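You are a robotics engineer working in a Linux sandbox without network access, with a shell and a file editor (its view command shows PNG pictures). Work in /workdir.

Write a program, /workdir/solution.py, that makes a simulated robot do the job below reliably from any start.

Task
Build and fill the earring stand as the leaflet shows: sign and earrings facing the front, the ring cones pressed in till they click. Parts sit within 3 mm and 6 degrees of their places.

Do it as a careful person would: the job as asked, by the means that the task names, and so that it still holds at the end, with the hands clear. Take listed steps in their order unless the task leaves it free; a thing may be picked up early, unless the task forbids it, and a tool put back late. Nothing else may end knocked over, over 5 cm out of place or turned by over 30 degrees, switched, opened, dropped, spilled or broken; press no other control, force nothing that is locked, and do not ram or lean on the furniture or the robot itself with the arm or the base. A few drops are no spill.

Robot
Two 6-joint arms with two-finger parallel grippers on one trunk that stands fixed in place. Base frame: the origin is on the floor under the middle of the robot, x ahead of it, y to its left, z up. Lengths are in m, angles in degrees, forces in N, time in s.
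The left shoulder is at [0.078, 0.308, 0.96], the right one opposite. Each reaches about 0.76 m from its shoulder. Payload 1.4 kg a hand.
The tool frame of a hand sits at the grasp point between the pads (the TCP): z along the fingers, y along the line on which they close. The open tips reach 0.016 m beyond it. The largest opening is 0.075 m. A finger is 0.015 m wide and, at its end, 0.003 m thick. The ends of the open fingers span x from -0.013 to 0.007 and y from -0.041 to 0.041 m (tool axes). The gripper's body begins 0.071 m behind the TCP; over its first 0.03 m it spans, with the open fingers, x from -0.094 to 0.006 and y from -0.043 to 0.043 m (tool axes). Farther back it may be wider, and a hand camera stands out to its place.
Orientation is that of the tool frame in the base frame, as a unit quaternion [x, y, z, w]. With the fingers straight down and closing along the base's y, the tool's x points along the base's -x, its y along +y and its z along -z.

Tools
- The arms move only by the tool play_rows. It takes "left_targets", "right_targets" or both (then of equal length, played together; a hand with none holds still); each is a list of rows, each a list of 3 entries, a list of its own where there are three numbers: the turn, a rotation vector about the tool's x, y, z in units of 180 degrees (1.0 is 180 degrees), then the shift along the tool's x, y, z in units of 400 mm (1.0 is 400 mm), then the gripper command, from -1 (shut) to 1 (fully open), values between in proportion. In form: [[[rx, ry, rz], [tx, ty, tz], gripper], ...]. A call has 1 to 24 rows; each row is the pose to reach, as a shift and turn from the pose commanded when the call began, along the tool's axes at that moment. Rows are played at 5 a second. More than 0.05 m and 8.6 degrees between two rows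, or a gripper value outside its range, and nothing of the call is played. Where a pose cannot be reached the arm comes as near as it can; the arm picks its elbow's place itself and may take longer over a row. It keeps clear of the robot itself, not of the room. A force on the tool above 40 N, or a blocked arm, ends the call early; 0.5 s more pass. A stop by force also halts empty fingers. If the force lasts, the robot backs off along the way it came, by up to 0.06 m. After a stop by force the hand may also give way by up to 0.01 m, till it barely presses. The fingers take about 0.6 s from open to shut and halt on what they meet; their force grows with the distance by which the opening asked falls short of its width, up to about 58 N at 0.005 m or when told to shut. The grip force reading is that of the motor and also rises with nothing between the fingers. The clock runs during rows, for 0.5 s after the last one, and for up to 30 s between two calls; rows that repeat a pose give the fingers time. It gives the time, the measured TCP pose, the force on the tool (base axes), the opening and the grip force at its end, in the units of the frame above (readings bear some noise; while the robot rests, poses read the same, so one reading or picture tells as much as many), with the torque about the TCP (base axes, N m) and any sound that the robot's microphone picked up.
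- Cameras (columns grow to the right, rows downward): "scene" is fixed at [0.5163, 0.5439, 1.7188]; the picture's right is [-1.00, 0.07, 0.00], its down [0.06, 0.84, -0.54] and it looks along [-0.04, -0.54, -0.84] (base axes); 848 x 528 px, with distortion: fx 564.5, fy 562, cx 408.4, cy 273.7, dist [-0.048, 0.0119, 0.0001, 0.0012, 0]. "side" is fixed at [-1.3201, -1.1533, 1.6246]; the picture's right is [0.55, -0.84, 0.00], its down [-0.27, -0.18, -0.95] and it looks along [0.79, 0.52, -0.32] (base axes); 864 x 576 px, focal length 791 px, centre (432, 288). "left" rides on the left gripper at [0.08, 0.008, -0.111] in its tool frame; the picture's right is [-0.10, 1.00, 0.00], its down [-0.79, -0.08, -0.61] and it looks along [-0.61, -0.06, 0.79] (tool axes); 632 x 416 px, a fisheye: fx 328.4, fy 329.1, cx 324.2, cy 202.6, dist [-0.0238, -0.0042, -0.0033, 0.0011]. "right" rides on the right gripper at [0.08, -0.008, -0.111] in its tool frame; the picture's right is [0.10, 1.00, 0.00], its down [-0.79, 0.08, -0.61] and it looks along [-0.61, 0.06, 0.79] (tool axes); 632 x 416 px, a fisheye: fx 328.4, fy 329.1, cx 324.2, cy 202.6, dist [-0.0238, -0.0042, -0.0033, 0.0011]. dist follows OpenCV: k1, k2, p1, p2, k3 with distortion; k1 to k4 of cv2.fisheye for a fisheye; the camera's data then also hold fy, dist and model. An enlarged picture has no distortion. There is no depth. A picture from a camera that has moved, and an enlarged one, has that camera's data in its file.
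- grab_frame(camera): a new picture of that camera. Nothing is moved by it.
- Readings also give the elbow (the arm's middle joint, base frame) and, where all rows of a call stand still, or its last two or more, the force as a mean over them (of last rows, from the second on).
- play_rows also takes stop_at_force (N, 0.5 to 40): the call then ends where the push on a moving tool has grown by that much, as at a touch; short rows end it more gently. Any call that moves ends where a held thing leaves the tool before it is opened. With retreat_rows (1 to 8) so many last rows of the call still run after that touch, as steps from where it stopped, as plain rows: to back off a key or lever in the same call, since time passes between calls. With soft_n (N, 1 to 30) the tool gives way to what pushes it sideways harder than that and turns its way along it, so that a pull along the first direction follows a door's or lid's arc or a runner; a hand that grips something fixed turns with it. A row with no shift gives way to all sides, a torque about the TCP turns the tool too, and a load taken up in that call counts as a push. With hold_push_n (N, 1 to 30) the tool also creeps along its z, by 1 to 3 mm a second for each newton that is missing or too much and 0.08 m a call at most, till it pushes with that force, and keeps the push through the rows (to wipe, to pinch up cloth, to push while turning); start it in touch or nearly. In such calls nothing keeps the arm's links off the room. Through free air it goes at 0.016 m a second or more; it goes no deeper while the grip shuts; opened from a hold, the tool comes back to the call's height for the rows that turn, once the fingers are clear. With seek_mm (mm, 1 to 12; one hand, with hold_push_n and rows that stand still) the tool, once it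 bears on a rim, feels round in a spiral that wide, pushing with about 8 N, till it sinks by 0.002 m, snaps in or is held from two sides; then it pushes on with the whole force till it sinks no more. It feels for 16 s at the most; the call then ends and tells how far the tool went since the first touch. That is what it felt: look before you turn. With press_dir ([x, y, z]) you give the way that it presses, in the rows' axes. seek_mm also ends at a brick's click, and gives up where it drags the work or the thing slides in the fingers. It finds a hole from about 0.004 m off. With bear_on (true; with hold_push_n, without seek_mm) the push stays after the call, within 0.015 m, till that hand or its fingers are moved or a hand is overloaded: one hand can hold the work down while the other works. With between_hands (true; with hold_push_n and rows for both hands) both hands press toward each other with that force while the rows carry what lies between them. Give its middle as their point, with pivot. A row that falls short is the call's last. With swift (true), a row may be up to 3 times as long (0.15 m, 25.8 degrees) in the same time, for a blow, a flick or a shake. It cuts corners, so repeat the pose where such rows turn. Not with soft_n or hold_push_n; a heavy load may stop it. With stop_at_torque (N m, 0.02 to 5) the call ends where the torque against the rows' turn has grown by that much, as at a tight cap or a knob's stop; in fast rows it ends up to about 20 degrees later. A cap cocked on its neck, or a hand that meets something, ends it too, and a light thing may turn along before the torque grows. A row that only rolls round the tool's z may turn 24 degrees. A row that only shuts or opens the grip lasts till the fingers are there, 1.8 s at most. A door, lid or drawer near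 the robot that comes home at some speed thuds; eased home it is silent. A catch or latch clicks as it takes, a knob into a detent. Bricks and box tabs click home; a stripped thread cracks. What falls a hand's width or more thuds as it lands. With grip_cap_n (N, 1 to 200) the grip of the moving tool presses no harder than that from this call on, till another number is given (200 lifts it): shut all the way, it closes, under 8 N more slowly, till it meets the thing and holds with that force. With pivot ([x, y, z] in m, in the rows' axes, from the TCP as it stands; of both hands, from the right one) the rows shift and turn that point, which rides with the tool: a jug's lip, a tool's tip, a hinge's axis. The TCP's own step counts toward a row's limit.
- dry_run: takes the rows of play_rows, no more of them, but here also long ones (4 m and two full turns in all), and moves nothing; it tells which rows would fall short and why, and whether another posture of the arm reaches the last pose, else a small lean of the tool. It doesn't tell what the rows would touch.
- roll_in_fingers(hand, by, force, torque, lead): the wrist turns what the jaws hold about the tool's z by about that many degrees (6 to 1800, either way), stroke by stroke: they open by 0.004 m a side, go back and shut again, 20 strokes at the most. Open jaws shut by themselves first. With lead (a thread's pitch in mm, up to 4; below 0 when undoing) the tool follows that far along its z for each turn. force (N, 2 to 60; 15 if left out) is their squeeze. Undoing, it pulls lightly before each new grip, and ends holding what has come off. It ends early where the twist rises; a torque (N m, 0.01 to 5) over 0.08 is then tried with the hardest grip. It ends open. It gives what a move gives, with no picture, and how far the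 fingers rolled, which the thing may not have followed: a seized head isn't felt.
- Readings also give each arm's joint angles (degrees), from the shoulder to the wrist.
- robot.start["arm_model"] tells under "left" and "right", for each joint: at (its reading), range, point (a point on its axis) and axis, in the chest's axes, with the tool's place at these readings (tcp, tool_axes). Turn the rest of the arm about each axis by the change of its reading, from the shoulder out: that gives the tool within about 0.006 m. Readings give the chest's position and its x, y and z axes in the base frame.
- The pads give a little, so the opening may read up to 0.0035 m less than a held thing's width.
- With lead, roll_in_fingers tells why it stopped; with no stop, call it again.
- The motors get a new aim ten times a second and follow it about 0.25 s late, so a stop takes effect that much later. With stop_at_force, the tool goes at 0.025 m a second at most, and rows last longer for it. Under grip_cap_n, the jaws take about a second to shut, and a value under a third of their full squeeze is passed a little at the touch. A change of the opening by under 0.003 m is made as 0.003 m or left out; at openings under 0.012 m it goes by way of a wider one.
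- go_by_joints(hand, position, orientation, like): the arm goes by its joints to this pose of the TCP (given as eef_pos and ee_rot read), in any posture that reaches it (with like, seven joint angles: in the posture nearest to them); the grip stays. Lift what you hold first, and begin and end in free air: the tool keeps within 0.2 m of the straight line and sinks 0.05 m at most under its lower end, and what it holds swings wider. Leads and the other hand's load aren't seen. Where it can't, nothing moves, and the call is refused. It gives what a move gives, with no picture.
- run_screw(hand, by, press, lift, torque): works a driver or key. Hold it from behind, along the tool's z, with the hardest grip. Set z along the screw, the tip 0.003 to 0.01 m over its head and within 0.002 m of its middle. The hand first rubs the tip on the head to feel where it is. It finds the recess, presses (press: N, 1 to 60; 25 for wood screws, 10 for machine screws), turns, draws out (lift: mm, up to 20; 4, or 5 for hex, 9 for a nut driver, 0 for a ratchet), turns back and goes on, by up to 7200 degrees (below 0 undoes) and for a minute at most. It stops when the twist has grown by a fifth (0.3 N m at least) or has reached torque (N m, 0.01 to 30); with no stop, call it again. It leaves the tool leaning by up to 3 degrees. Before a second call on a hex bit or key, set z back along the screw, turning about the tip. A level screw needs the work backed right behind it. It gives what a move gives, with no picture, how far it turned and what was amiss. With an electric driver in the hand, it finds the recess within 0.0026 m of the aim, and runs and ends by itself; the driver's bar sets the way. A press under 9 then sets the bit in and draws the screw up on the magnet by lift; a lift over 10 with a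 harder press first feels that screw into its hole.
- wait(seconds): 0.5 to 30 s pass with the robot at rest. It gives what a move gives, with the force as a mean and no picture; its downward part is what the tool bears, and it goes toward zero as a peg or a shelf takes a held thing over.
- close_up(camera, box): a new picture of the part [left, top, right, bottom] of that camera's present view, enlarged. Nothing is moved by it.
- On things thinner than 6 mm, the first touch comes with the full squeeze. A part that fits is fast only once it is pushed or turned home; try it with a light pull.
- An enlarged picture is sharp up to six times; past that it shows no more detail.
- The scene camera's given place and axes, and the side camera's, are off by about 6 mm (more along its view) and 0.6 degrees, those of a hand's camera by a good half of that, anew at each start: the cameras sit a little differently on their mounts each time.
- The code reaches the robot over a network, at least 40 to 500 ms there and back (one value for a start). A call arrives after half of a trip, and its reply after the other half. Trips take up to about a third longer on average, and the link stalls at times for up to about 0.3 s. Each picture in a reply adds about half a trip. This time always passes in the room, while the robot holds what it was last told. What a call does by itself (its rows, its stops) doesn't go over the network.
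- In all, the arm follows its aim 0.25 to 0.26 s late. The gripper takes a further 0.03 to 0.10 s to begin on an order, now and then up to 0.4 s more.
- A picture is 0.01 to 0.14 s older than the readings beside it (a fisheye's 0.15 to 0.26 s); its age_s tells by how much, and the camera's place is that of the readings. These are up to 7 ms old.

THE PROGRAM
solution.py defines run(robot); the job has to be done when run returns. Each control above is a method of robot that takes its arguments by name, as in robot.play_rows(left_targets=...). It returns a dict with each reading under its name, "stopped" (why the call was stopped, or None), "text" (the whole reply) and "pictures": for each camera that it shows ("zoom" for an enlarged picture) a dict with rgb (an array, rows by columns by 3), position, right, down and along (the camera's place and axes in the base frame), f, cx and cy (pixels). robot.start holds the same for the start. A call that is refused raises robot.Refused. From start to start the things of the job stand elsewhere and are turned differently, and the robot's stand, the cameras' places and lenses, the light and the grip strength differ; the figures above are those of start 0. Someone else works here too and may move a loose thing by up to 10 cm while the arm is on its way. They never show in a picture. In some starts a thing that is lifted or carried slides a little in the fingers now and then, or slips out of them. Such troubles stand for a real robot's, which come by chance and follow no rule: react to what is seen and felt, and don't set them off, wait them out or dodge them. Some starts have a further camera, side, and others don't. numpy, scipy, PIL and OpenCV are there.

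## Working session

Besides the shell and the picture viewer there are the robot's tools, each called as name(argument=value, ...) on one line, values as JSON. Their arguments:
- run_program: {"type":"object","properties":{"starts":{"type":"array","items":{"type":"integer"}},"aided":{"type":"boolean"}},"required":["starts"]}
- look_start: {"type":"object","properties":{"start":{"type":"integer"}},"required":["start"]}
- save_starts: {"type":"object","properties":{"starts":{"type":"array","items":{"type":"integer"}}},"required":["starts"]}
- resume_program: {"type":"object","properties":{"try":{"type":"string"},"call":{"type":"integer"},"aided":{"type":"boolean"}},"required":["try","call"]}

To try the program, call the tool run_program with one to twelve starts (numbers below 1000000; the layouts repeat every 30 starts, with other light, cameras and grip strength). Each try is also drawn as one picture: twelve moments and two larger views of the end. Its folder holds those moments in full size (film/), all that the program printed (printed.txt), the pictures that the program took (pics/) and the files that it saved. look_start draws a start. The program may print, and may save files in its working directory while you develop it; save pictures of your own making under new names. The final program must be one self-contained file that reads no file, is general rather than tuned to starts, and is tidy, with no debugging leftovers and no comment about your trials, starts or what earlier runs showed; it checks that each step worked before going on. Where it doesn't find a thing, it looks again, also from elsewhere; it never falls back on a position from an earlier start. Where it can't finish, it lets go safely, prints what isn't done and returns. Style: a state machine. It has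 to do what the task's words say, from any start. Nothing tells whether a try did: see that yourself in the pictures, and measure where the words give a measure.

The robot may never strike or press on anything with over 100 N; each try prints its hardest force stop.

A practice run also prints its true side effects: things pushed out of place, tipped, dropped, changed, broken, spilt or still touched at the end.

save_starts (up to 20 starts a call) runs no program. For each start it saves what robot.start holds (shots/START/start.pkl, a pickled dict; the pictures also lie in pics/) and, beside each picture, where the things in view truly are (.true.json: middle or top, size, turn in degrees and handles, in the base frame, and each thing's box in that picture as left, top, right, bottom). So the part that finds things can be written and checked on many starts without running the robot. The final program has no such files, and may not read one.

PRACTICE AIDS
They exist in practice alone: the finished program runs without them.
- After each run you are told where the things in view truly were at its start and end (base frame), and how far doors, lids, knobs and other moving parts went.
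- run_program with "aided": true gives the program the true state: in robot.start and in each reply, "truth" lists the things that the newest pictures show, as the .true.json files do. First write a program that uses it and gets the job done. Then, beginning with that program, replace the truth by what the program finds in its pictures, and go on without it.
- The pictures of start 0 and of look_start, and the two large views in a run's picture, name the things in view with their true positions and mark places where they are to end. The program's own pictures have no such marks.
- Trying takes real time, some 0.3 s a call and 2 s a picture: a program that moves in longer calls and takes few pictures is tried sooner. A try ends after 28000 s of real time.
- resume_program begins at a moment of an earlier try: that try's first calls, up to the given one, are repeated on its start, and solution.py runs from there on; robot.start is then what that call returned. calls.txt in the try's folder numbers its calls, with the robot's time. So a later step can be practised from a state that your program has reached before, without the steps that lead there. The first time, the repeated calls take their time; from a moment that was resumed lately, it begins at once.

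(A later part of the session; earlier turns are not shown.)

```bash
cd /workdir; cat src/d_arm.py; cat src/dev.py; cat dev/e11.py
```

```text
# ---------------------------------------------------------------- arms


class Arm:
    """Moves one hand to true poses, and learns from its camera how far the joints' readings are off."""

    SWING = np.array([1.1, 0, 0, 0, 1.2, 1.2]) * DEG
    STIFFNESS = np.array([80, 80, 80, 10, 10, 10])
    BACKLASH = np.array([0.25, 0.08, 0.08, 0.1, 0.15, 0.15]) * DEG

    def __init__(self, robot, side):
        start = robot.start
        self.robot, self.side = robot, side
        self.chain = Chain(start["arm_model"][side], pose(start["chest position"], np.array(start["chest axes"]).T))
        self.camera = Body(None, np.eye(4))
        self.sights = np.zeros((0, 12))
        self.kernel_inverse = np.zeros((0, 0))
        self.mount = self.built_mount = inv(self.reading_in(start)) @ View(start["pictures"][side]).frame
        self.read(start)
        self.command, self.slack = self.angles, np.zeros(6)
        self.opening = 75.0
        self.load, self.held_width = None, 0.0
        self.heard = ""
        self.grey = None

    @property
    def tool(self):
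        return self.camera.local @ inv(self.mount)

    @property
    def body(self):
        return Body(hand_shape(round(self.width)), inv(self.mount), self.camera)

    def reading_in(self, reply):
        return pose(reply[self.side + "_eef_pos"], Rotation.from_quat(reply[self.side + "_ee_rot"]).as_matrix())

    def read(self, reply):
        seed = np.array(reply[self.side + "_joint angles"])[Chain.JOINTS] * DEG
        self.width = reply[self.side + "_grip_width"] / MM
        self.take_reading(self.reading_in(reply), seed)

    def take_reading(self, reading, seed):
        self.angles = self.chain.solve(reading, seed)
        self.camera.local = self.chain.forward(self.angles + self.offset(self.angles)) @ self.mount

    @staticmethod
    def kernel(a, b):
        """How alike the joints' errors are in two postures."""
        squares = (((a[:, None] - b) / DEG * [1, 1, 0.7, 0.6, 0.6, 0.3]) ** 2).sum(2)
        return (1.8 ** 2 + 0.6 ** 2 * np.exp(-squares / (2 * 25 ** 2)) + 0.15 ** 2 * np.exp(-squares / 32)) * DEG ** 2

    def offset(self, angles):
        return (self.kernel(angles[None], self.sights[:, :6]) @ self.kernel_inverse @ self.sights[:, 6:])[0]

    def camera_doubt(self):
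        here, likeness = self.angles[None], self.kernel(self.angles[None], self.sights[:, :6])
        variance = (self.kernel(here, here) - likeness @ self.kernel_inverse @ likeness.T)[0, 0]
        tool, jacobian = self.chain.jacobian(self.angles)
        motions = carried(np.kron(np.eye(2), tool[:3, :3].T) @ jacobian, self.mount)
        return motions * np.sqrt(variance + self.BACKLASH ** 2)

    def learn(self):
        """Takes the camera's fitted place as a measure of the joints' errors in this posture."""
        sight = np.r_[self.angles, self.chain.solve(self.tool, self.angles) - self.angles]
        distinct = np.abs(self.sights[:, :6] - self.angles).max(1) > 1.5 * DEG
        self.sights = np.vstack([self.sights[distinct][-80:], sight])
        postures = self.sights[:, :6]
        self.kernel_inverse = np.linalg.inv(self.kernel(postures, postures) + (0.1 * DEG) ** 2 * np.eye(len(postures)))

    def pictures(self, focus=None, size=240):
        """The hand camera's picture, and an enlarged part of it around a point."""
        wide = View(self.robot.grab_frame(camera=self.side)["pictures"][self.side])
        self.take_reading(wide.frame @ inv(self.built_mount), self.angles)
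        if focus is None:
            return [wide]
        corner = np.clip(wide.project(apply(inv(self.camera.frame), focus)) - size / 2, 0, wide.size - 1 - size)
        box = [int(value) for value in np.r_[corner, corner + size]]
        return [wide, View(self.robot.close_up(camera=self.side, box=box)["pictures"]["zoom"])]

    def find_mount(self, views):
        """Finds where the camera truly sits, from the open fingers in its pictures."""
        camera, fingers = Body(None, self.built_mount), Body(finger_outlines(self.width), np.eye(4))
        fit = Fit([Sight(views, camera, no_screen)], [fingers], {camera: spread((3, 3, 3.5), (0.3, 0.3, 0.3))}, starts=800)
        if fit.agreement()[0] > 0.4:
            self.camera.local = self.tool @ camera.local
            self.mount = camera.local

    def posture(self, tool):
        """The joint readings at which the tool would truly be at this pose, and their margin in degrees."""
        angles = self.chain.posture(tool)
        if gap(self.chain.forward(angles), tool)[0] > MM:
            return angles, -90.0
        angles = angles - self.offset(angles)
        return angles, self.chain.margin(angles) / DEG

    def drive(self, tool):
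        """The joint command for a true pose near the present one."""
        angles = self.chain.solve(tool, self.angles)
        if gap(self.chain.forward(angles), tool)[0] > 10 * MM:
            raise Trouble(f"a pose is out of the {self.side} arm's reach")
        return angles - self.offset(angles) + self.slack

    def play(self, commands, opening=None, strict=True, **options):
        """Plays joint commands, one to a row."""
        self.opening = self.opening if opening is None else float(np.clip(opening, 0, 75))
        low, high = self.chain.limits + np.array([[1.0], [-1.0]]) * DEG
        path = [self.command]
        for command in np.clip(commands, low, high):
            steps = gap(self.chain.forward(path[-1]), self.chain.forward(command)) / (45 * MM, 7.5 * DEG)
            path += list(np.linspace(path[-1], command, int(steps.max()) + 2)[1:])
        for first in range(1, len(path), 24):
            from_start = inv(self.chain.forward(self.command))
            moves = [from_start @ self.chain.forward(command) for command in path[first:first + 24]]
            rows = [[(rotvec(m) / math.pi).tolist(), (m[:3, 3] / 0.4).tolist(), self.opening / 37.5 - 1] for m in moves]
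            reply = self.robot.play_rows(**{self.side + "_targets": rows}, **options)
            self.read(reply)
            self.heard += str(reply.get("heard", ""))
            self.command = path[first + len(rows) - 1]
            if reply["stopped"] or "out of reach" in reply["text"]:
                self.resume(reply)
                if not strict:
                    return
                raise Trouble(f"the {self.side} arm fell short: {reply['stopped'] or 'out of reach'}")

    def resume(self, reply):
        """After a call that ended early, makes the place where the arm stands its command."""
        self.command = self.angles
        if "now the measured one" in reply["text"]:
            return
        try:
            self.read(self.robot.go_by_joints(hand=self.side, position=list(reply[self.side + "_eef_pos"]),
                                              orientation=list(reply[self.side + "_ee_rot"]),
                                              like=list(reply[self.side + "_joint angles"])))
        except self.robot.Refused:
            pass

    def set_grip(self, opening, force=200):
        self.play([self.command] * 4, opening, grip_cap_n=force)

    def slide(self, tool, step=4.0):
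        """A straight move, in steps of so many millimetres."""
        start = self.tool
        distance, angle = gap(start, tool)
        count = int(max(distance / MM, 2 * angle / DEG) / step) + 2
        self.play([self.drive(blend(start, tool, share)) for share in np.linspace(0, 1, count)[1:]])

    def land(self, tool, height=12.0):
        """Comes down onto a pose; each joint arrives from the same side every time, so that it repeats well."""
        above = self.drive(raised(tool, height))
        swing = [above + share * self.SWING for share in (0, 0, 1, 1, 1, 0.7, 0.45, 0.25, 0.1, 0)]
        self.play(swing + [self.drive(raised(tool, z)) for z in np.r_[np.linspace(height, 0, 9)[1:], 0]])

    def correct(self, aimed, gain=1.0, limit=3.0):
        """Allows for how far the tool has ended from the aimed pose."""
        error = np.linalg.solve(self.chain.jacobian(self.angles)[1], difference(self.tool, aimed))
        self.slack = np.clip(self.slack - gain * error, -limit * DEG, limit * DEG)

    def yielding(self, angles, point, force):
        """How far the soft joints give way when the hand pushes at a point with a force."""
        tool, jacobian = self.chain.jacobian(angles)
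        return jacobian.T @ np.r_[force, np.cross(point - tool[:3, 3], force)] / self.STIFFNESS

    def push(self, frame, point, force, rows, strict=True):
        """Leads the load toward a pose, in which it would push with a point of it and a force (N)."""
        tool = frame @ self.grip_pose()
        command = self.drive(tool) + self.yielding(self.chain.solve(tool, self.angles), apply(frame, point), force)
        self.play(list(np.linspace(self.command, command, rows + 1)[1:]) + [command], strict=strict)

    def relax(self):
        """Stops pressing on whatever the hand or its load touches."""
        self.play(np.linspace(self.command, self.angles, 4)[1:])

    def hold(self, part, grip):
        """Takes a part on: the fingers have centred it, but along them it sits where the hand happened to be."""
        off = inv(part.frame @ grip) @ self.tool
        grip = grip @ pose(off[:3, 3] * [1, 0, 1], rot(rotvec(off) * EY))
        self.load = part
        part.parent, part.local = self.camera, inv(grip @ self.mount)
        self.held_width = self.width

    def grip_pose(self):
        """The tool's pose in the frame of the part that it holds."""
        return inv(self.mount @ self.load.local)


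import pickle, time, traceback
from PIL import Image
np.set_printoptions(precision=2, suppress=True, linewidth=200)
class Rec:
    """Development wrapper: logs every call and reply."""
    def __init__(self, robot):
        self._r = robot; self.start = robot.start; self.Refused = robot.Refused
        self.log = [('start', {}, self._slim(robot.start))]
    def _slim(self, r):
        d = {k: v for k, v in r.items() if k != 'pictures'}
        d['pictures'] = {c: {k: v for k, v in p.items() if k != 'rgb'} for c, p in r.get('pictures', {}).items()}
        return d
    def __getattr__(self, name):
        f = getattr(self._r, name)
        def g(**kw):
            r = f(**kw)
            self.log.append((name, kw, self._slim(r)))
            return r
        return g
    def save(self):
        pickle.dump(self.log, open('log.pkl', 'wb'))
LOG = []; LOOKS = [0]; REC = [None]
def dlog(*a):
    LOG.append('[%d] ' % (len(REC[0].log) - 1) + ' '.join(str(x) for x in a)); open('log.txt', 'a').write(LOG[-1] + '\n')
def draw_fit(fit, scale=1.0):
    out = []; k = 0
    for m in fit.marks:
        im = np.clip(255 * (m.view.rgb / 255) ** 0.7, 0, 255).astype(np.uint8)
        n = len(m.edge); w = fit.weight[0][k:k + n]; p = m.pixels + m.normal * (fit.target[0] - fit.miss)[k:k + n, None]; k += n
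        for q, ww in zip(p, w):
            cv2.circle(im, tuple((q * 16).astype(int).tolist()), 16, (0, 255, 0) if ww > 0.25 else (255, 0, 255), -1, cv2.LINE_AA, 4)
        out.append(im)
    h = max(i.shape[0] for i in out)
    return np.hstack([np.pad(i, ((0, h - i.shape[0]), (0, 0), (0, 0))) for i in out])
_look = Bench.look
def look(self, arm, focus, doubts=None, *a, **kw):
    before = arm.tool; t = time.process_time(); was = {b: b.local for b in doubts or {}}
    try: return _look(self, arm, focus, doubts, *a, **kw)
    finally:
        LOOKS[0] += 1; f = self.fit
        Image.fromarray(draw_fit(f)).save('look%03d.jpg' % LOOKS[0], quality=88)
        pickle.dump(dict(views=[{k: v for k, v in vars(x).items() if k not in ('rgb', 'tone')} for x in f.sights[0].views], call=len(REC[0].log) - 1, camera=arm.camera.frame, mount=arm.mount, width=arm.width,
            tray=self.tray.frame, parts=[(p.name, p.frame, p.colour, p is arm.load) for p in self.parts]), open('look%03d.pkl' % LOOKS[0], 'wb'))
        dlog('     look%03d' % LOOKS[0], arm.side[0], '%.2f/%d' % f.agreement(), 'cam %.1f %.1f' % tuple(gap(arm.tool, before) / (MM, DEG)),
             ' '.join('%s %.2f/%d moved %.1f %.1f' % (getattr(b, 'name', 'tray'), *f.agreement(b), *(gap(b.local, was[b]) / (MM, DEG))) for b in was), '%.1fs' % (time.process_time() - t))
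Bench.look = look
def bnote(self, what, value, body, fit):
    fr = body.frame
    dlog('      ~' + what, getattr(body, 'name', ''), '%.2f' % value, (apply(fr, np.mean(body.shape.bounds, 0)) / MM).round(), (rotvec(fr) / DEG).round(), '' if fit is None else '%.2f/%d ev %.0f' % (*fit.agreement(), fit.evidence))
Bench.note = bnote
Hands.note = lambda self, what, error: dlog('  ', what, (error[:3] / MM).round(1), (error[3:] / DEG).round(1))
def run(robot):
    robot = REC[0] = Rec(robot)
    try: experiment(robot)
    except Exception:
        dlog(traceback.format_exc()); print(traceback.format_exc().strip().split("\n")[-1][-200:])
        robot.wait(seconds=1.0); robot.grab_frame(camera='scene'); robot.grab_frame(camera='left'); robot.grab_frame(camera='right')
    robot.save()
def true_near(part):
    tr=[r for n,k,r in REC[0].log if 'truth' in r][-1]['truth']; c=apply(part.frame,np.mean(part.shape.bounds,0))
    if not tr: return None
    t=min(tr,key=lambda t:np.linalg.norm(np.array(t['centre'])-c)); return t['name'],t['centre'],t['yaw'],t.get('tilt')
Job.PATIENCE=5
def experiment(robot):
    job=Job(robot); job.run(); dlog('END',[s.name for s in job.seats if not s.part]); dlog([c.colour for c in job.bench.cards])
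```

```bash
cd /workdir; sed -n 1,250p src/e_bench.py
```

```text
# ---------------------------------------------------------------- the parts and the bench


Grip = namedtuple("Grip", "cost frame width up")
Sweep = namedtuple("Sweep", "way offset beyond tilt drop")


@dataclass(eq=False)
class Kind:
    """A sort of part: how it is gripped, and how it is worked into its seat (mm, N, degrees)."""

    name: str
    shape: Shape
    grips: list
    room: float                 # beside each open finger
    hover: float                # the height from which the fingers come down on it
    tint: tuple = None          # its colour against the tray's grey felt
    rests: tuple = ()           # turns in which it can lie on level ground
    side_grips: tuple = ()      # for taking it up from its side
    yaws: tuple = (0,)          # turns that leave it looking the same
    squeeze: float = 200
    depth: float = 0            # how far it sinks into its seat
    toe: tuple = (0, 0, 0)      # the point that feels for the seat
    ends: tuple = ((0, 0, 0),)  # points that must be down when it is home
    slack: float = 2.0          # by how much they may be up when it is let go
    down: float = 2.5
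    sideways: float = 3.0
    sweeps: tuple = ()
    snap: float = 0             # the hardest push for a part that has to click

    @property
    def tactics(self):
        """The sweeps, and their mirror image for another try."""
        return [self.sweeps, tuple(sweep._replace(way=sweep.way * (1, -1, 1)) for sweep in self.sweeps)]

    def staged(self, shift, sweeps):
        """A pose in the seat's frame: the toe is shifted, and the part has the tilts of some sweeps."""
        toe = np.array(self.toe) * MM
        turn = sum((np.cross(EZ, sweep.way) * sweep.tilt * DEG for sweep in sweeps), np.zeros(3))
        return pose(toe + shift * MM, rot(turn)) @ pose(-toe)

    def offset(self, sweeps):
        """Where the toe touches down beside the seat."""
        return self.depth * EZ - sum(sweep.way * sweep.offset for sweep in sweeps)


def grips(width, options, rest=np.eye(3)):
    """Grips from above on a part that is turned as it rests; each option is a cost, a place, a yaw and a lean."""
    return [Grip(cost, pose(rotation=rest.T) @ at(*place, hand_turn(yaw, lean)), width, rest[2])
            for cost, place, yaw, lean in options]


BASE_KIND = Kind("base", BASE, grips(23.7, [(abs(lean - 25) / 10, (-10, side * 113.15, 8), 0, lean)
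                                            for side in (-1, 1) for lean in (25, 35, 45)]), room=1.7, hover=16,
                 rests=(turned(0),))
CHEEK_KIND = Kind("cheek", CHEEK, grips(6, [(abs(lean - 42) / 6 + abs(x - 64) / 10, (x, 0, 36), 0, lean)
                                            for x in (56, 64, 72) for lean in (42, 50, 58)]),
                  room=9, hover=40, depth=TAB_DEPTH, toe=(104, 0, -TAB_DEPTH), ends=((24, 0, 0), (104, 0, 0)), slack=6.5,
                  sweeps=(Sweep(EY, 3, 0, 6, 6), Sweep(EX, 3.5, 0, 4, 6)))
RAIL_KIND = Kind("rail", RAIL, grips(16, [(abs(lean - 20) / 10 + abs(y) / 15, (0, y, 21), yaw, lean) for yaw in (-90, 90)
                                          for y in (0, -20, 20, -40, 40) for lean in (5, 20, 30, 40)]),
                 side_grips=grips(22, [(abs(lean - 10) / 10 + abs(y - 70) / 15, (11, side * y, 12), yaw, lean)
                                       for side in (-1, 1) for y in (55, 70, 82) for yaw in (-90, 90) for lean in (10, 25)],
                                  turned(90, EY)),
                 room=6, hover=32, tint=(0.23, -0.19, -0.08), rests=(turned(0), turned(90, EY), turned(180, EY)), yaws=(0, 180), depth=STEP_NOTCH + RAIL_NOTCH, ends=((0, -98, 0), (0, 98, 0)), slack=2.8,
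                 down=3.5, sweeps=(Sweep(-EX, 3, 0, 4, 6), Sweep(EY, 4, 9, 0, 5)))
SIGN_KIND = Kind("sign", SIGN, grips(5, [(abs(lean - 40) / 10 + 3 * (lean > 60) + abs(y - 45) / 15, (0, y, 36), -90, lean)
                                         for y in (30, 45, 60, 75) for lean in (30, 40, 50, 56, 64)]),
                 room=8, hover=36, depth=FORK_DEPTH + SIGN_NOTCH, ends=((0, -98, 0), (0, 98, 0)), slack=5,
                 down=3, sideways=2.3, sweeps=(Sweep(-EX, 3, 0, 7, 18), Sweep(EY, 4, 28, 0, 9)))
CARD_KIND = Kind("card", CARD, grips(44, [(abs(lean - 42) / 10, (-4, 0, 47), 0, lean) for lean in (42, 50, 58)]),
                 room=4.5, hover=34, squeeze=15, depth=CARD_DEPTH, slack=3, down=1.5, sideways=1.5,
                 sweeps=(Sweep(EX, 3.5, 0, 8, 6),))
CONE_KIND = Kind("ring cone", CONE, grips(26, [(abs(lean - 35) / 10 + abs(yaw) / 60, turned(yaw) @ (1 - lean / 5, 0, 20), yaw, lean)
                                               for yaw in range(-75, 76, 15) for lean in (25, 32, 39, 46)]),
                 room=5, hover=40, yaws=(0, 30, -30, 60, -60), depth=PEG, toe=(0, 0, -PEG), slack=4, down=3, sideways=2.5,
                 sweeps=(Sweep(EX, 5, 0, 9, 4),), snap=22)

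RESTING = spread((1.0, 1.0, 0.3), (0.4, 0.4, 0.5))
ASKEW = spread((1.5, 1.5, 1.5), (0.7, 2.0, 0.7))
OFFERED = spread((4, 4, 4), (1.2, 1.2, 1.2))
SEATED = spread((0.3, 0.3, 0.3), (0.8, 0.5, 0.2))
IN_HAND = spread((1.0, 0.3, 1.0), (0.5, 0.7, 0.5))


class Part(Body):
    def __init__(self, kind, local, parent):
        super().__init__(kind.shape, local, parent)
        self.kind, self.name, self.colour = kind, kind.name, None
        self.berths = [(parent, local)]  # where it has been or was to go

    def rest_on(self, parent, frame):
        self.parent, self.local = parent, inv(parent.frame) @ frame


class Bench:
    """What is known of the things on the table, and the looks and moves that depend on it."""

    def __init__(self, kit, arms):
        self.arms = arms
        tray = self.tray = Body(TRAY, kit)
        self.furniture = [Body(TABLE, np.eye(4), tray), Body(TRUNK, np.eye(4))]
        self.base = Part(BASE_KIND, at(z=BASE_HEIGHT), tray)
        self.cheeks = [Part(CHEEK_KIND, at(-59, y, HOLDER_HEIGHT), tray) for y in (190, 245)]
        self.cones = [Part(CONE_KIND, at(x, 300, HOLDER_HEIGHT), tray) for x in (-22, 48)]
        self.sign = Part(SIGN_KIND, at(-2, 355, 3.5, turned(90)), tray)
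        self.cards = [Part(CARD_KIND, at(x, y, 3), tray) for x in STRIPS_X for y in STRIPS_Y]
        self.rails = [Part(RAIL_KIND, np.eye(4), tray) for _ in range(3)]
        self.lost = list(self.rails)
        for rail in self.rails:
            rail.berths.clear()

    @classmethod
    def seen_in(cls, view, arms):
        """The bench as a picture of the whole table shows it; None if it does not show the kit."""
        sight = Sight([view], Body(None, view.frame), no_screen)
        finder = Finder(sight, at(z=TABLE_HEIGHT + TRAY_HEIGHT), ((250, 750), (-600, 600)))
        for _, kit in finder.best(top_edges(TRAY, np.eye(4)), np.arange(-8, 8.1, 0.5), 2):
            bench, sight.camera.local = cls(kit, arms), view.frame
            doubts = {sight.camera: spread((6, 6, 10), (0.6, 0.6, 0.6)), bench.tray: spread((15, 15, 3), (0, 0, 1.5))}
            share, count = Fit([sight], bench.bodies, doubts, starts=400).agreement()
            if share > 0.45 and count > 150:
                return bench
        return None

    @property
    def parts(self):
        parts = [self.base, self.sign] + self.cheeks + self.cones + self.cards + self.rails
        return [part for part in parts if part not in self.lost]

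    @property
    def bodies(self):
        return [self.tray] + self.parts

    def lose(self, part):
        """Strikes a part, and all that it carries, off the list of known things."""
        missing = [other for other in self.parts if part in other.lineage()]
        for other in missing:
            if self.tray in other.lineage():
                other.berths.append((other.parent, other.local))
        part.rest_on(self.tray, part.frame)
        self.lost += sorted(missing, key=lambda other: len(other.lineage()))

    def other_hands(self, arm):
        """The other hand as an obstacle while it holds something; an empty one makes way."""
        return [other.body for other in self.arms if other is not arm and other.load]

    def clearance(self, points, without=None, limit=25.0, arm=None):
        """How near (mm) the points come to anything on the table, or to anything in an arm's way."""
        bodies = self.bodies + self.furniture + (self.other_hands(arm) if arm else [])
        return min(body.shape.distance(apply(inv(body.frame), points), limit * MM)
                   for body in bodies if body is not without) / MM

    @staticmethod
    def hand_points(opening, load=None, grip=None):
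        points = [PALM_POINTS, finger_points(round(opening))]
        return np.concatenate(points + ([] if load is None else [apply(inv(grip), load.shape.points)]))

    def room_for(self, arm, part, tool, opening, force=0.0, up=EZ):
        """By how many mm or degrees the open hand is clear of things and of its joints' ends, at a pose and over it."""
        angles, margin = arm.posture(tool)
        room = min(margin, arm.posture(shifted(tool, max(part.kind.hover, part.kind.depth + 20) * MM * up))[1]) - 3
        points = self.hand_points(opening)
        if room > 0:
            pressing = arm.chain.forward(angles + arm.yielding(angles, tool[:3, 3], -force * EZ))
            room = min(room, TRUNK.distance(apply(pressing, points), 25 * MM) / MM - 3)
        for height in (0, 15, 30, 45):
            if room > 0:
                free = self.clearance(apply(shifted(tool, height * MM * up), points), part, arm=arm)
                room = min(room, free + 2 * (height == 0))
        return room

    def room_to_enter(self, part, place, grip, width, sweeps):
        """By how many mm the hand is clear of things when it sets a part down tilted beside a seat."""
        tool = place @ part.kind.staged(part.kind.offset(sweeps), sweeps) @ grip
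        return self.clearance(apply(tool, self.hand_points(width)), part) + 2

    def choose_grip(self, arms, part, places, choices=None):
        """The arm, grip and place (out of some, each with a cost) that serve best for moving a part; None if none."""
        def stretch(arm, frame):
            return max(0.0, (1 if arm.side == "right" else -1) * frame[1, 3] - 0.05) * 20

        options = [(grip.cost + cost + abs(yaw) % 180 / 90 + stretch(arm, part.frame) + stretch(arm, place),
                    arm, yaw, grip, place) for yaw in part.kind.yaws for grip in choices or part.kind.grips
                   if part.frame[2, :3] @ turned(yaw) @ grip.up > 0.6 for cost, place in places for arm in arms]
        best, rooms = (math.inf, None), {}

        def room(arm, frame, grip, force, up):
            key = arm, frame.round(6).tobytes(), id(grip)
            if key not in rooms:
                rooms[key] = self.room_for(arm, part, frame @ grip.frame, grip.width + 2 * part.kind.room, force, up)
            return rooms[key]

        for cost, arm, yaw, grip, place in sorted(options, key=lambda option: option[0]):
            if cost >= best[0]:
                break
            start = part.frame @ at(rotation=turned(yaw))
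            least = room(arm, start, grip, 0, start[:3, :3] @ grip.up)
            if least > 1:
                least = min(least, room(arm, place, grip, part.kind.snap, EZ))
            if least > 1:
                entry = max(self.room_to_enter(part, place, grip.frame, grip.width, way) for way in part.kind.tactics)
                least = min(least, entry, part.shape.distance(apply(grip.frame, PALM_POINTS), 25 * MM) / MM)
            if least > 1:
                best = min(best, (cost + max(0, 20 / least - 3), (arm, yaw, grip, place)), key=lambda pair: pair[0])
        if best[1] is None:
            return None
        arm, yaw, grip, place = best[1]
        part.local = part.local @ at(rotation=turned(yaw))
        return arm, grip, place

    def meeting_places(self, part):
        """Poses in the air, each with a cost, in which one hand can hold a part out to the other."""
        middle = pose(-np.mean(part.shape.bounds, 0))
        return [(abs(tilt) / 45 + abs(y) / 100 + abs(x - 380) / 50, at(x, y, 950, turned(yaw) @ turned(tilt, EY)) @ middle)
                for x in (340, 380, 420) for y in (-70, 0, 70) for yaw in range(0, 360, 45) for tilt in (-40, -20, 0, 20, 40)]

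    def choose_meeting(self, giver, taker, places):
        """The giver's pose in which the taker can grip the load for one of some places; None if there is none."""
        part, grip, camera = giver.load, giver.grip_pose(), giver.camera.local
        tools = [(cost, place @ grip) for cost, place in self.meeting_places(part)]
        tools = [(cost + 60 / margin, tool) for cost, tool in tools for margin in [giver.posture(tool)[1]] if margin > 8]
        try:
            for _, tool in sorted(tools, key=lambda pair: pair[0])[:25]:
                giver.camera.local = tool @ giver.mount
                points = apply(tool, self.hand_points(giver.width, part, grip))
                if self.clearance(points, part) > 24 and self.choose_grip([taker], part, places):
                    return tool
        finally:
            giver.camera.local = camera
        return None

    def ground(self, points):
        """The height, in the tray's frame, of the level surface under all of the points; None if there is none."""
        x, y, _ = (apply(inv(self.tray.frame), points) / MM).T
        if x.min() > -204 and x.max() < 119 and np.abs(y).max() < 397:
            return 0.0
        if x.min() > -225 and x.max() < 150 and np.abs(y).min() > 410 and np.abs(y).max() < 510:
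            return -TRAY_HEIGHT
        return None

    def free_places(self, part, keep_off):
        """Places where a part can stand clear of all else and of a body, the handiest ones first."""
        places = []
        for x, y, yaw in np.ndindex(10, 41, 4):
            place = self.tray.frame @ at(-190 + 15 * x, -500 + 25 * y, 0, turned(45 * yaw))
            points = apply(place, part.shape.points[::5])
            ground = self.ground(points)
```

```bash
cd /workdir; sed -n 251,483p src/e_bench.py
```

```text
            if ground is None or keep_off.shape.distance(apply(inv(keep_off.frame), points), 20 * MM) < 20 * MM:
                continue
            room = self.clearance(points * [1, 1, 0] + apply(self.tray.frame, 29 * MM * EZ) * EZ, part, 30)
            if room > 17:
                reach = math.hypot(place[0, 3] - 0.36, (abs(place[1, 3]) - 0.25) / 2)
                places.append((min(yaw, 4 - yaw) + 60 / room + 15 * reach, raised(place, ground)))
        return sorted(places, key=lambda pair: pair[0])[:60]

    def spots_for(self, arm):
        """Poses in which a hand's load, turned as it is, just touches the tray with room around it; the best first."""
        part, grip = arm.load, arm.grip_pose()
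        rest = laid_down(part.shape, part.frame[:3, :3])
        points, places = self.hand_points(arm.width + 15, part, grip), []
        for x, y, yaw in product(range(-180, 60, 20), range(-380, 381, 20), (0, 45, -45, 90, -90)):
            place = self.tray.frame @ at(x, y, 0, turned(yaw)) @ rest
            if self.ground(apply(place, part.shape.points[::5])) == 0 and arm.posture(place @ grip)[1] > 5:
                room = self.clearance(apply(raised(place @ grip, 12), points), part, 14)
                if room > 10:
                    places.append((abs(yaw) / 45 + gap(place, part.frame)[0] / 0.1 - room, place))
        return [place for _, place in sorted(places, key=lambda pair: pair[0])]

    def route(self, arm, start, goal, top, back):
        """Joint readings along a way that rises to a height, draws back, crosses over and comes down."""
        ends = []
        for tool in (start, goal):
            rise = max(0.0, top - tool[2, 3]) / MM
            frames = [raised(tool, height) for height in np.linspace(0, rise, int(rise / 30) + 2)]
            ends.append(frames + [shifted(frames[-1], -back * MM * EX)])
        low, high = arm.chain.limits + np.array([[2.0], [-2.0]]) * DEG
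        corners = np.clip([arm.angles] + [arm.posture(tool)[0] for tool in ends[0][1:] + ends[1][::-1]], low, high)
        frames = [arm.chain.forward(angles) for angles in corners]
        lengths = np.cumsum([0] + [(gap(a, b) / (MM, DEG / 5)).max() + 1e-6 for a, b in zip(frames, frames[1:])])
        marks = lengths[-1] * (1 - np.cos(np.linspace(0, math.pi, int(lengths[-1] / 22) + 4))) / 2
        return np.column_stack([np.interp(marks, lengths, joint) for joint in corners.T])

    def travel(self, arm, goal, opening=None):
        """Takes the hand and its load to a pose by the lowest way that is clear."""
        start = arm.tool
        points = self.hand_points(max(arm.opening, opening or 0), arm.load, arm.load and arm.grip_pose())
        at_ends = [self.clearance(apply(tool, points), arm.load, arm=arm) for tool in (start, goal)]
        lowest, best = min(start[2, 3], goal[2, 3]), (-math.inf, None)
        for lift, back in ((0, 0), (40, 0), (80, 0), (120, 0), (160, 0), (60, 90), (200, 0), (130, 90), (250, 0), (220, 90)):
            path, spare = self.route(arm, start, goal, lowest + lift * MM, back), 0.0
            for angles in np.concatenate([path, (path[1:] + path[:-1]) / 2]):
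                tool = arm.chain.forward(angles + arm.offset(angles))
                wanted = min(22, *(room - 2 + gap(tool, end)[0] / MM / 8 for room, end in zip(at_ends, (start, goal))))
                spare = min(spare, self.clearance(apply(tool, points), arm.load, arm=arm) - wanted)
                if spare < best[0]:
                    break
            best = max(best, (spare, path), key=lambda pair: pair[0])
            if spare >= 0:
                break
        arm.play(best[1][1:] + arm.slack, opening)

    def fit_sight(self, arm, sight, doubts):
        """The best fit of a sight, with the doubts widened as far as need be, and its weakest agreement."""
        camera_doubt, best = arm.camera_doubt(), None
        for scale in (1, 3, 8):
            widened = {arm.camera: camera_doubt * min(scale, 1.5), **{body: scale * doubts[body] for body in doubts}}
            fit = Fit([sight], self.bodies, widened, self.other_hands(arm), starts=1500 * min(scale, 4))
            weakest = min((share for share, count in map(fit.agreement, [None, *doubts]) if count > 12), default=0.0)
            if best is None or weakest > best[0] + 0.06:
                best = weakest, fit, fit.state
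            fit.undo()
            if best[0] > (0.72 if scale == 1 and doubts else 0.5):
                break
        return best

    def look(self, arm, focus, doubts=None):
        """Fits the hand camera's place, and the given bodies' within their doubts, to new pictures."""
        for enough in (0.6, 0.0):
            sight = Sight(arm.pictures(focus), arm.camera, hand_screen(inv(arm.mount), arm.width), arm.grey)
            weakest, fit, state = self.fit_sight(arm, sight, doubts or {})
            if weakest >= enough:
                break
        self.fit = fit
        if fit.agreement()[0] < 0.3:
            raise Trouble("the hand camera's picture does not match the bench")
        fit.place(state)
        arm.learn()
        return fit

    def colour_credit(self, sights, part, frame):
        """From 0 to 1: how well the pictures have a part's colour where it would be in a pose."""
        if part.kind.tint is None:
            return 1.0
        points, blockers = apply(frame, part.shape.points), self.resting(part) + [Body(part.shape, frame)]
        colours = np.concatenate([colours_at(sight, points, blockers) - sight.grey for sight in sights])
        return min(1.0, likeness(colours, part.kind.tint).mean() / 0.6) ** 3 if len(colours) else 1.0

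    def confirm(self, fit, part):
        """Gives a part up for lost if the pictures do not show it where they should."""
        share, count = fit.agreement(part)
        if share < 0.3 and count > 30:
            self.lose(part)
            raise Trouble(f"the {part.name} is not where it was")

    def resting(self, without=None):
        """The bodies that are not in a hand."""
        return [body for body in self.bodies if self.tray in body.lineage() and without not in body.lineage()]

    def refit(self, sights, part, doubt):
        """Fits one part, with all that it carries, to pictures whose cameras are known."""
        carried_along = [body for body in self.bodies if part in body.lineage()]
        return Fit(sights, carried_along, {part: doubt}, self.resting(part), starts=400)

    def apart(self, kind, frame):
        """From 0 to 1: how well a pose keeps off the parts of a kind, whose edges it might borrow in a picture."""
        middles = apply(frame, np.mean(kind.shape.boxes, 1))
        distances = [part.shape.distance(apply(inv(part.frame), middles), 25 * MM) for part in self.parts if part.kind is kind]
        return max(0.0, min(distances, default=25 * MM)) / (25 * MM)

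    def guesses(self, sight, part, region, count):
        """Where in a region of the tray's frame a picture has the outline of such a part: level frames and poses on them."""
        finder = Finder(sight, self.tray.frame, region, self.resting(part), part.kind.tint)
        for rest in (laid_down(part.shape, rotation) for rotation in part.kind.rests):
            edges, half_turn = top_edges(part.shape, rest), 180 in part.kind.yaws
            for score, place in finder.best(edges, range(0, 180 if half_turn else 360, 2), count):
                if score > 0.12 * length_of(edges):
                    yield place, rest
                    if half_turn and abs(rest[2, 2]) < 0.5:
                        yield place @ at(rotation=turned(180)), rest

    def search(self, sights, part, regions, count):
        """Poses in which the pictures show such a part, each with its evidence, the best one first."""
        others, found = self.resting(part), []
        for sight, region in zip(sights, regions):
            for (level, rest), askew in product(self.guesses(sight, part, region, count), (0, 1)):
                probe, ray = Body(part.shape, level @ rest), apply(inv(level), sight.camera.frame[:3, 3])
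                doubt = spread((2 + askew, 2, 1), (1 + 3 * askew, 1 + 8 * askew, 1))
                doubt = np.column_stack([doubt, np.r_[ray / ray[2] * 8 * MM, 0, 0, 0]])
                fit = Fit(sights, [probe], {probe: carried(doubt, rest)}, others, starts=400 + 800 * askew)
                colour = self.colour_credit(sights, part, probe.frame)
                self.note("candidate", colour, probe, fit)
                if fit.agreement()[0] > 0.5 and -3 < self.clearance(apply(probe.frame, part.shape.points), part) < 6:
                    found.append((fit.evidence * (1 - 0.1 * askew) * colour, probe.frame))
        return sorted(found, key=lambda pair: -pair[0])

    def search_nearby(self, sight, part):
        """Makes sure that a loose part is where it is thought to be, and not a little aside or on another side."""
        middle = apply(part.local, np.mean(part.shape.bounds, 0)) / MM
        found = self.search([sight], part, [[(value - 120, value + 120) for value in middle[:2]]], 1)
        own = self.refit([sight], part, RESTING).evidence * self.colour_credit([sight], part, part.frame)
        evidence, frame = found[0] if found else (0.0, part.frame)
        self.note("nearby %.0f" % own, evidence, part, None)
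        if max(own, evidence) < 8:
            self.lose(part)
            raise Trouble(f"the {part.name} is not where it was")
        middles = [apply(place, np.mean(part.shape.bounds, 0)) for place in (frame, part.frame)]
        if evidence > 1.1 * own + 4 and (math.dist(*middles) > 4 * MM or frame[:3, 2] @ part.frame[:3, 2] < 0.9):
            part.rest_on(self.tray, frame)
            raise Moved(f"the {part.name} lies otherwise than it did")

    def search_hand(self, sight, arm):
        """Finds the load again after it has slid or turned between the fingers."""
        part, to_part = arm.load, arm.grip_pose()
        before, trials = part.local, []
        for angle in range(-54, 55, 6):
            part.local = before @ to_part @ at(rotation=turned(angle, EY)) @ inv(to_part)
            fit = Fit([sight], [part], {part: carried(spread((6, 0.3, 6), (0.4, 3, 0.4)), inv(to_part))}, starts=400)
            trials.append((fit.evidence, part.local))
        part.local = before
        evidence, local = max(trials, key=lambda pair: pair[0])
        own = Fit([sight], [part], {part: carried(IN_HAND / 4, inv(to_part))}, starts=100)
        self.note("hand", evidence, Body(part.shape, inv(before) @ local), own)
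        if evidence > own.evidence + 0.1 * own.agreement()[1] + 3:
            part.local = local

    def review(self, sights):
        """Checks every part against pictures from above, and looks for those that are not in their places."""
        for part in self.resting()[1:]:
            if part not in self.lost:
                before, fit = part.local, self.refit(sights, part, 2 * RESTING)
                share, count = fit.agreement()
                self.note("review", share, part, fit)
                if count < 30 or share < 0.4 or gap(before, part.local)[0] < 2.5 * MM:
                    fit.undo()
                if count >= 30 and share < 0.4:
                    self.lose(part)
        middles = [apply(inv(self.tray.frame), sight.camera.frame[:3, 3])[1] / MM for sight in sights]
        regions = [((-250, 200), (max(y - 260, -600), min(y + 260, 600))) for y in middles]
        lying = {}
        for part in list(self.lost):
            if part.kind not in lying:
                count = 1 + sum(other.kind is part.kind for other in self.lost)
                lying[part.kind] = self.search(sights, part, regions, count) if part.kind.rests else []
            found = [(evidence, self.tray, frame) for evidence, frame in lying[part.kind]] + self.in_berths(sights, part)
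            found = [(evidence * self.apart(part.kind, frame), parent, frame) for evidence, parent, frame in found]
            evidence, parent, frame = max(found, key=lambda option: option[0], default=(0, None, None))
            self.note("found?", evidence, part, None)
            if evidence > 15:
                part.rest_on(parent, frame)
                self.lost.remove(part)
                self.note("found", evidence, part, None)

    def in_berths(self, sights, part):
        """The evidence, support and pose for each earlier place of a part in which the pictures show it, maybe askew."""
        found = []
        for (parent, local), scale in product(part.berths[:1] + part.berths[1:][-3:], (1, 6)):
            if parent not in self.lost:
                probe = Body(part.shape, parent.frame @ local)
                fit = Fit(sights, [probe], {probe: spread((0.7, 0.7, 0.5), (1.5, 1.5, 0.5)) * scale}, self.resting(part))
                self.note("berth", scale, probe, fit)
                if fit.agreement()[0] > 0.5:
                    credit = self.colour_credit(sights, part, probe.frame) * (1.3 if scale == 1 else 1.0)
                    found.append((fit.evidence * credit, parent, probe.frame))
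        return found

    def check_side(self, sight, part):
        """Makes sure that a rail that was taken up from its side is held out with its slots on top."""
        before, middle = part.local, pose(np.mean(part.shape.bounds, 0))
        evidence = []
        for local in (before @ middle @ at(rotation=turned(180, EY)) @ inv(middle), before):
            part.local = local
            evidence.append((Fit([sight], [part], {part: RESTING}, starts=400).evidence, local))
        part.local = max(evidence, key=lambda pair: pair[0])[1]
        self.note("side", evidence[0][0] - evidence[1][0], part, None)
        if part.local is not before:
            raise Moved(f"the {part.name} is held the other way up")

    def grey_in(self, sight):
        """The colour that the tray's felt has in a picture."""
        felt = np.array([(x, y, 0) for x in range(-195, -95, 10) for y in range(-390, 391, 10)]) * MM
        return np.median(colours_at(sight, apply(self.tray.frame, felt), self.bodies), 0)

    def read_colours(self, sight):
        """Tells the colour of each card whose face a picture shows."""
        face = np.array([(-1.2, y, z) for y in range(-18, 19, 3) for z in range(16, 55, 3)]) * MM
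        for card in self.cards:
            if card.colour is None and card not in self.lost:
                colours = colours_at(sight, apply(card.frame, face), self.bodies) - sight.grey
                if len(colours) > 25 and np.ptp(np.median(colours, 0)) > 0.12:
                    card.colour = ("red", "green", "blue")[np.median(colours, 0).argmax()]
```

```bash
cd /workdir; sed -n 1,260p src/f_job.py
```

```text
# ---------------------------------------------------------------- handling

class Hands:
    """The skills that the job is made of."""

    def __init__(self, arms, bench):
        self.arms, self.bench = arms, bench

    def go_home(self, arm):
        home = at(230, 470 if arm.side == "left" else -470, 1020, hand_turn(0, 10))
        if gap(arm.tool, home)[0] > 60 * MM:
            self.bench.travel(arm, home)

    def make_way_for(self, arm):
        for other in self.arms:
            if other is not arm:
                self.go_home(other)

    def overlook(self, arm, ahead, aside, height, lean):
        """Looks at the tray from a place above it (mm from its middle), and returns what the camera saw."""
        self.make_way_for(arm)
        x, y, z = self.bench.tray.frame[:3, 3] / MM + (ahead, aside * (1 if arm.side == "left" else -1), height)
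        tools = [at(np.clip(x, 255 + max(2 * lean, 0), 450), y, z + higher, hand_turn(0, lean + more))
                 for higher in (0, 40, 80) for more in range(0, 25, 3)]
        points = self.bench.hand_points(75, arm.load, arm.load and arm.grip_pose())
        for tool in tools:
            if arm.posture(tool)[1] > 2 and self.bench.clearance(apply(tool, points), arm.load) > 15:
                break
        self.bench.travel(arm, tool, None if arm.load else 75)
        if not len(arm.sights):
            arm.find_mount(arm.pictures() + [View(arm.robot.start["pictures"][arm.side])])
        sight = self.bench.look(arm, None).sights[0]
        arm.grey = self.bench.grey_in(sight)
        sight = sight._replace(camera=Body(None, arm.camera.frame), grey=arm.grey)
        self.bench.read_colours(sight)
        return sight

    def approach(self, arm, target, look, point, tolerance, opening=None):
        """Brings the hand to a pose that is measured anew with each look, till a point is near enough to its place."""
        if not self.bench.other_hands(arm):
            self.make_way_for(arm)
        height = next((h for h in (45, 30, 20) if arm.posture(raised(target(), h))[1] > 2.5), 12)
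        self.bench.travel(arm, raised(target(), height), opening)
        look()
        for _ in range(6):
            aimed = target()
            arm.land(aimed)
            look()
            arm.correct(aimed, 0.9)
            error = difference(arm.tool @ inv(target()) @ pose(point()), pose(point()))
            self.note("hover", error)
            if np.abs(error[:2]).max() < tolerance * MM and np.abs(error[3:]).max() < 0.7 * tolerance * DEG:
                return
            if error[2] > 10 * MM:
                break
        if np.abs(error[:3]).max() > 6 * MM:
            raise Trouble(f"the {arm.side} hand does not get to its place")

    def seize(self, arm, part, grip):
        """Looks at a part from just above it, and closes the fingers on it."""
        kind, planned, shares = part.kind, part.frame, []
        handed = self.bench.tray not in part.lineage()

        def point():
            return (part.frame @ grip.frame)[:3, 3]

        def look_at_handed():
            fit = self.bench.look(arm, point(), {part.parent: OFFERED / (1 + len(shares))})
            shares.append(fit.agreement(part)[0])
            if kind is RAIL_KIND and len(shares) == 1:
                self.bench.check_side(fit.sights[0], part)
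            if shares[-1] < 0.3:
                raise Trouble(f"the {part.name} is not seen in the other hand")

        def look():
            fit = self.bench.look(arm, point(), {part: RESTING if part.frame[2, 2] > math.cos(3 * DEG) else ASKEW})
            shares.append(fit.agreement(part)[0])
            if part.parent is self.bench.tray and kind.rests and (len(shares) == 1 or shares[-1] < shares[-2] - 0.12):
                self.bench.search_nearby(fit.sights[0], part)
            self.bench.confirm(fit, part)
            if (gap(part.frame, planned) > (8 * MM, 6 * DEG)).any():
                raise Moved(f"the {part.name} has moved")

        self.approach(arm, lambda: part.frame @ at(*grip.up * kind.hover) @ grip.frame, look_at_handed if handed else look,
                      point, min(2.0, kind.room / 2), grip.width + 2 * kind.room)
        if not handed:
            part.berths.append((part.parent, part.local))
        arm.slide(part.frame @ grip.frame)
        arm.set_grip(0, kind.squeeze)
        self.note("grip %.1f" % arm.width, difference(arm.tool, part.frame @ grip.frame))
        if abs(arm.width - grip.width + 1) > 3.5:
            raise Trouble(f"the fingers did not close on the {part.name}")
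        arm.hold(part, grip.frame)

    def look_at_load(self, arm, focus, scale, doubts=None):
        """Measures how the load sits in the hand, and where the bodies are that it has to meet."""
        part, before = arm.load, arm.grip_pose()
        if arm.width < arm.held_width / 2:
            raise Trouble(f"the {part.name} has slipped out")
        fit = self.bench.look(arm, focus, {part: scale * carried(IN_HAND, inv(before)), **(doubts or {})})
        if fit.agreement(part)[0] < 0.62:
            self.bench.search_hand(fit.sights[0], arm)
        if doubts:
            self.bench.confirm(fit, self.bench.base)
        if (gap(arm.grip_pose(), before) > (8 * MM, 8 * DEG)).any():
            raise Moved(f"the {part.name} has slid in the fingers")

    def lift(self, arm):
        """Draws a part up. The arm is led as if it bore some newtons, or it would pull askew and jam the part."""
        part, start, point = arm.load, arm.load.frame, arm.grip_pose()[:3, 3]
        for force in (2.3, 5, 1):
            arm.push(start, point, force * EZ, 2)
            arm.push(raised(start, part.kind.depth + 2), point, force * EZ, 5)
            self.note("lifted", difference(part.frame, start))
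            if part.frame[2, 3] - start[2, 3] > 0.7 * part.kind.depth * MM:
                arm.push(raised(start, part.kind.depth + 14), point, force * EZ, 3)
                return self.look_at_load(arm, part.frame[:3, 3], 1.0)
            arm.push(start, point, -1 * EZ, 5)
        self.release(arm, part.berths[-1][0])
        raise Trouble(f"the {part.name} is stuck")

    def release(self, arm, support):
        part, opening = arm.load, arm.width + 1 + 2 * arm.load.kind.room
        arm.relax()
        part.rest_on(support, part.frame)
        arm.load = None
        arm.set_grip(opening)
        arm.slide(raised(arm.tool, part.kind.hover), 6)

    def pass_over(self, giver, taker, grip):
        """The taker grips the part that the giver holds out, and the giver draws back from it."""
        part = giver.load
        self.seize(taker, part, grip)
        giver.load = None
        giver.set_grip(giver.width + 1 + 2 * part.kind.room)
        giver.slide(giver.tool @ at(z=-45), 6)
        self.go_home(giver)
        self.look_at_load(taker, part.frame[:3, 3], 1.0)

    def set_down(self, arm, place):
        part = arm.load
        self.approach(arm, lambda: raised(place, 8) @ arm.grip_pose(), lambda: self.look_at_load(arm, None, 0.4),
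                      lambda: place[:3, 3], 4.0)
        arm.push(raised(place, -3), np.zeros(3), np.zeros(3), 6)
        arm.push(pose(part.frame[:3, 3], place[:3, :3]), np.zeros(3), -2 * EZ, 3)
        self.release(arm, self.bench.tray)
        part.rest_on(self.bench.tray, pose(np.r_[part.frame[:2, 3], place[2, 3]], place[:3, :3]))

    def lay_aside(self, arm):
        """Lowers the load, as it is held, onto a free spot and lets it go there."""
        part, grip = arm.load, arm.grip_pose()
        places = self.bench.spots_for(arm)
        if not places:
            raise Trouble(f"there is no room to put the {part.name} down")
        self.bench.travel(arm, raised(places[0], 30) @ grip)
        arm.slide(places[0] @ grip)
        self.release(arm, self.bench.tray)

    def draw(self, arm, place):
        """Draws the held base over the tray. It trails the grip at its side, and the soft arm falls short."""
        base, start, slack = arm.load, arm.load.frame, arm.slack
        side = np.sign(arm.grip_pose()[1, 3])
        beyond = place @ at(-4, -4 * side, 0, turned(-1.8 * side))
        count = int(gap(start, place)[0] / (12 * MM)) + 1
        for share in np.minimum(np.arange(1, count + 3) / count, 1):
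            aimed = blend(start, beyond, share) @ arm.grip_pose()
            arm.play(np.linspace(arm.command, arm.drive(aimed), 5)[1:])
            arm.correct(aimed, 0.6, 12)
        arm.slack = slack
        self.release(arm, self.bench.tray)
        base.rest_on(self.bench.tray, pose(np.r_[base.frame[:2, 3], place[2, 3]], rot(rotvec(base.frame) * EZ)))
        self.bench.look(arm, None, {base: spread((4, 4, 0), (0, 0, 2))})

    def insert(self, arm, seat, doubts, sweeps):
        """Sets the held part down tilted beside its seat, slides it till it catches, rights it and presses it home.

        Tells whether it went in."""
        part, kind = arm.load, arm.load.kind
        toe = np.array(kind.toe) * MM

        def stage(shift, tilted):
            return seat() @ kind.staged(shift, tilted)

        def height(point):
            return (apply(inv(seat()) @ part.frame, point) - point)[2] / MM

        def highest():
            return max(height(np.array(end) * MM) for end in kind.ends)

        def push(shift, tilted, sideways, rows):
            arm.push(stage(shift, tilted), toe, seat()[:3, :3] @ (sideways - kind.down * EZ), rows)
            self.trace.append(str(((apply(inv(seat()) @ part.frame, toe) - toe) / MM).round(1)))

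        def slide(sweep, later):
            aside = -sum(other.way * other.offset for other in later)
            count = max(3, round((sweep.offset + sweep.beyond) / 3))
            caught = max(min(kind.slack - 2, 3), min(highest(), sweep.drop + 5) - 0.5 * sweep.drop)
            for step in range(1, count + 1):
                along = step / count * (sweep.offset + sweep.beyond) - sweep.offset
                force = sweep.way * kind.sideways * min(step / 3, 1)
                push(aside + along * sweep.way + height(toe) * EZ, [sweep, *later], force, 4)
                if sweep.beyond and highest() < caught:
                    break
            lower = max(sum(other.drop for other in later), height(toe) - sweep.drop)
            push(aside + 0.6 * along * sweep.way + lower * EZ, later, sweep.way * kind.sideways / 2, 7)

        def look():
            self.look_at_load(arm, apply(seat(), toe), 0.4, doubts)

        def press():
            push(np.zeros(3), [], np.zeros(3), 5)
            arm.push(seat(), np.mean(kind.ends, 0) * MM, -1.5 * kind.down * EZ, 4)
            arm.push(part.frame, toe, -0.5 * EZ, 3)
            look()
            self.note(" ".join(self.trace) + "\n      pressed", difference(inv(seat()) @ part.frame, np.eye(4)))
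            self.trace.clear()
            return highest()

        start = kind.offset(sweeps)
        self.approach(arm, lambda: stage(start + 5 * EZ, sweeps) @ arm.grip_pose(), look, lambda: apply(seat(), toe), 1.3)
        arm.push(stage(start - 2 * EZ, sweeps), toe, np.zeros(3), 7)
        self.trace = []
        push(start, sweeps, np.zeros(3), 3)
        for index, sweep in enumerate(sweeps):
            slide(sweep, sweeps[index + 1:])
        last, left = sweeps[-1], press()
        for sign in (-1, 1, -1):
            if last.beyond and kind.slack < left < kind.depth - sweeps[0].drop + 3:
                slide(last._replace(way=sign * last.way, offset=0), [])
                left = press()
        return left <= kind.slack

    def click_in(self, arm, seat):
        """Presses harder and harder till the held part is heard to snap in."""
        for force in (8, 11, 14, 18, 22, 27):
            if "snap" not in arm.heard:
                arm.push(seat, np.zeros(3), -force * EZ, 4, strict=False)
                self.note("press %d %s" % (force, arm.heard), difference(arm.load.frame, seat))
        arm.push(seat, np.zeros(3), -1 * EZ, 4, strict=False)
        return "snap" in arm.heard


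# ---------------------------------------------------------------- the job

CARD_ROWS = {"top": ("red", "green", "blue"), "middle": ("blue", "red", "green"), "bottom": ("green", "blue", "red")}
WORKING_DISTANCE = 0.42
VIEWPOINTS = [[(-210, aside, 230, -9) for aside in (110, 350)], [(-130, aside, 240, 5) for aside in (30, 230, 430)]]


@dataclass(eq=False)
class Seat:
    """A place on the stand, in the frame of the base or of the part in another seat, with the part that is in it."""

    name: str
    kind: Kind
    local: np.ndarray
    support: object = None
    colour: str = None
```

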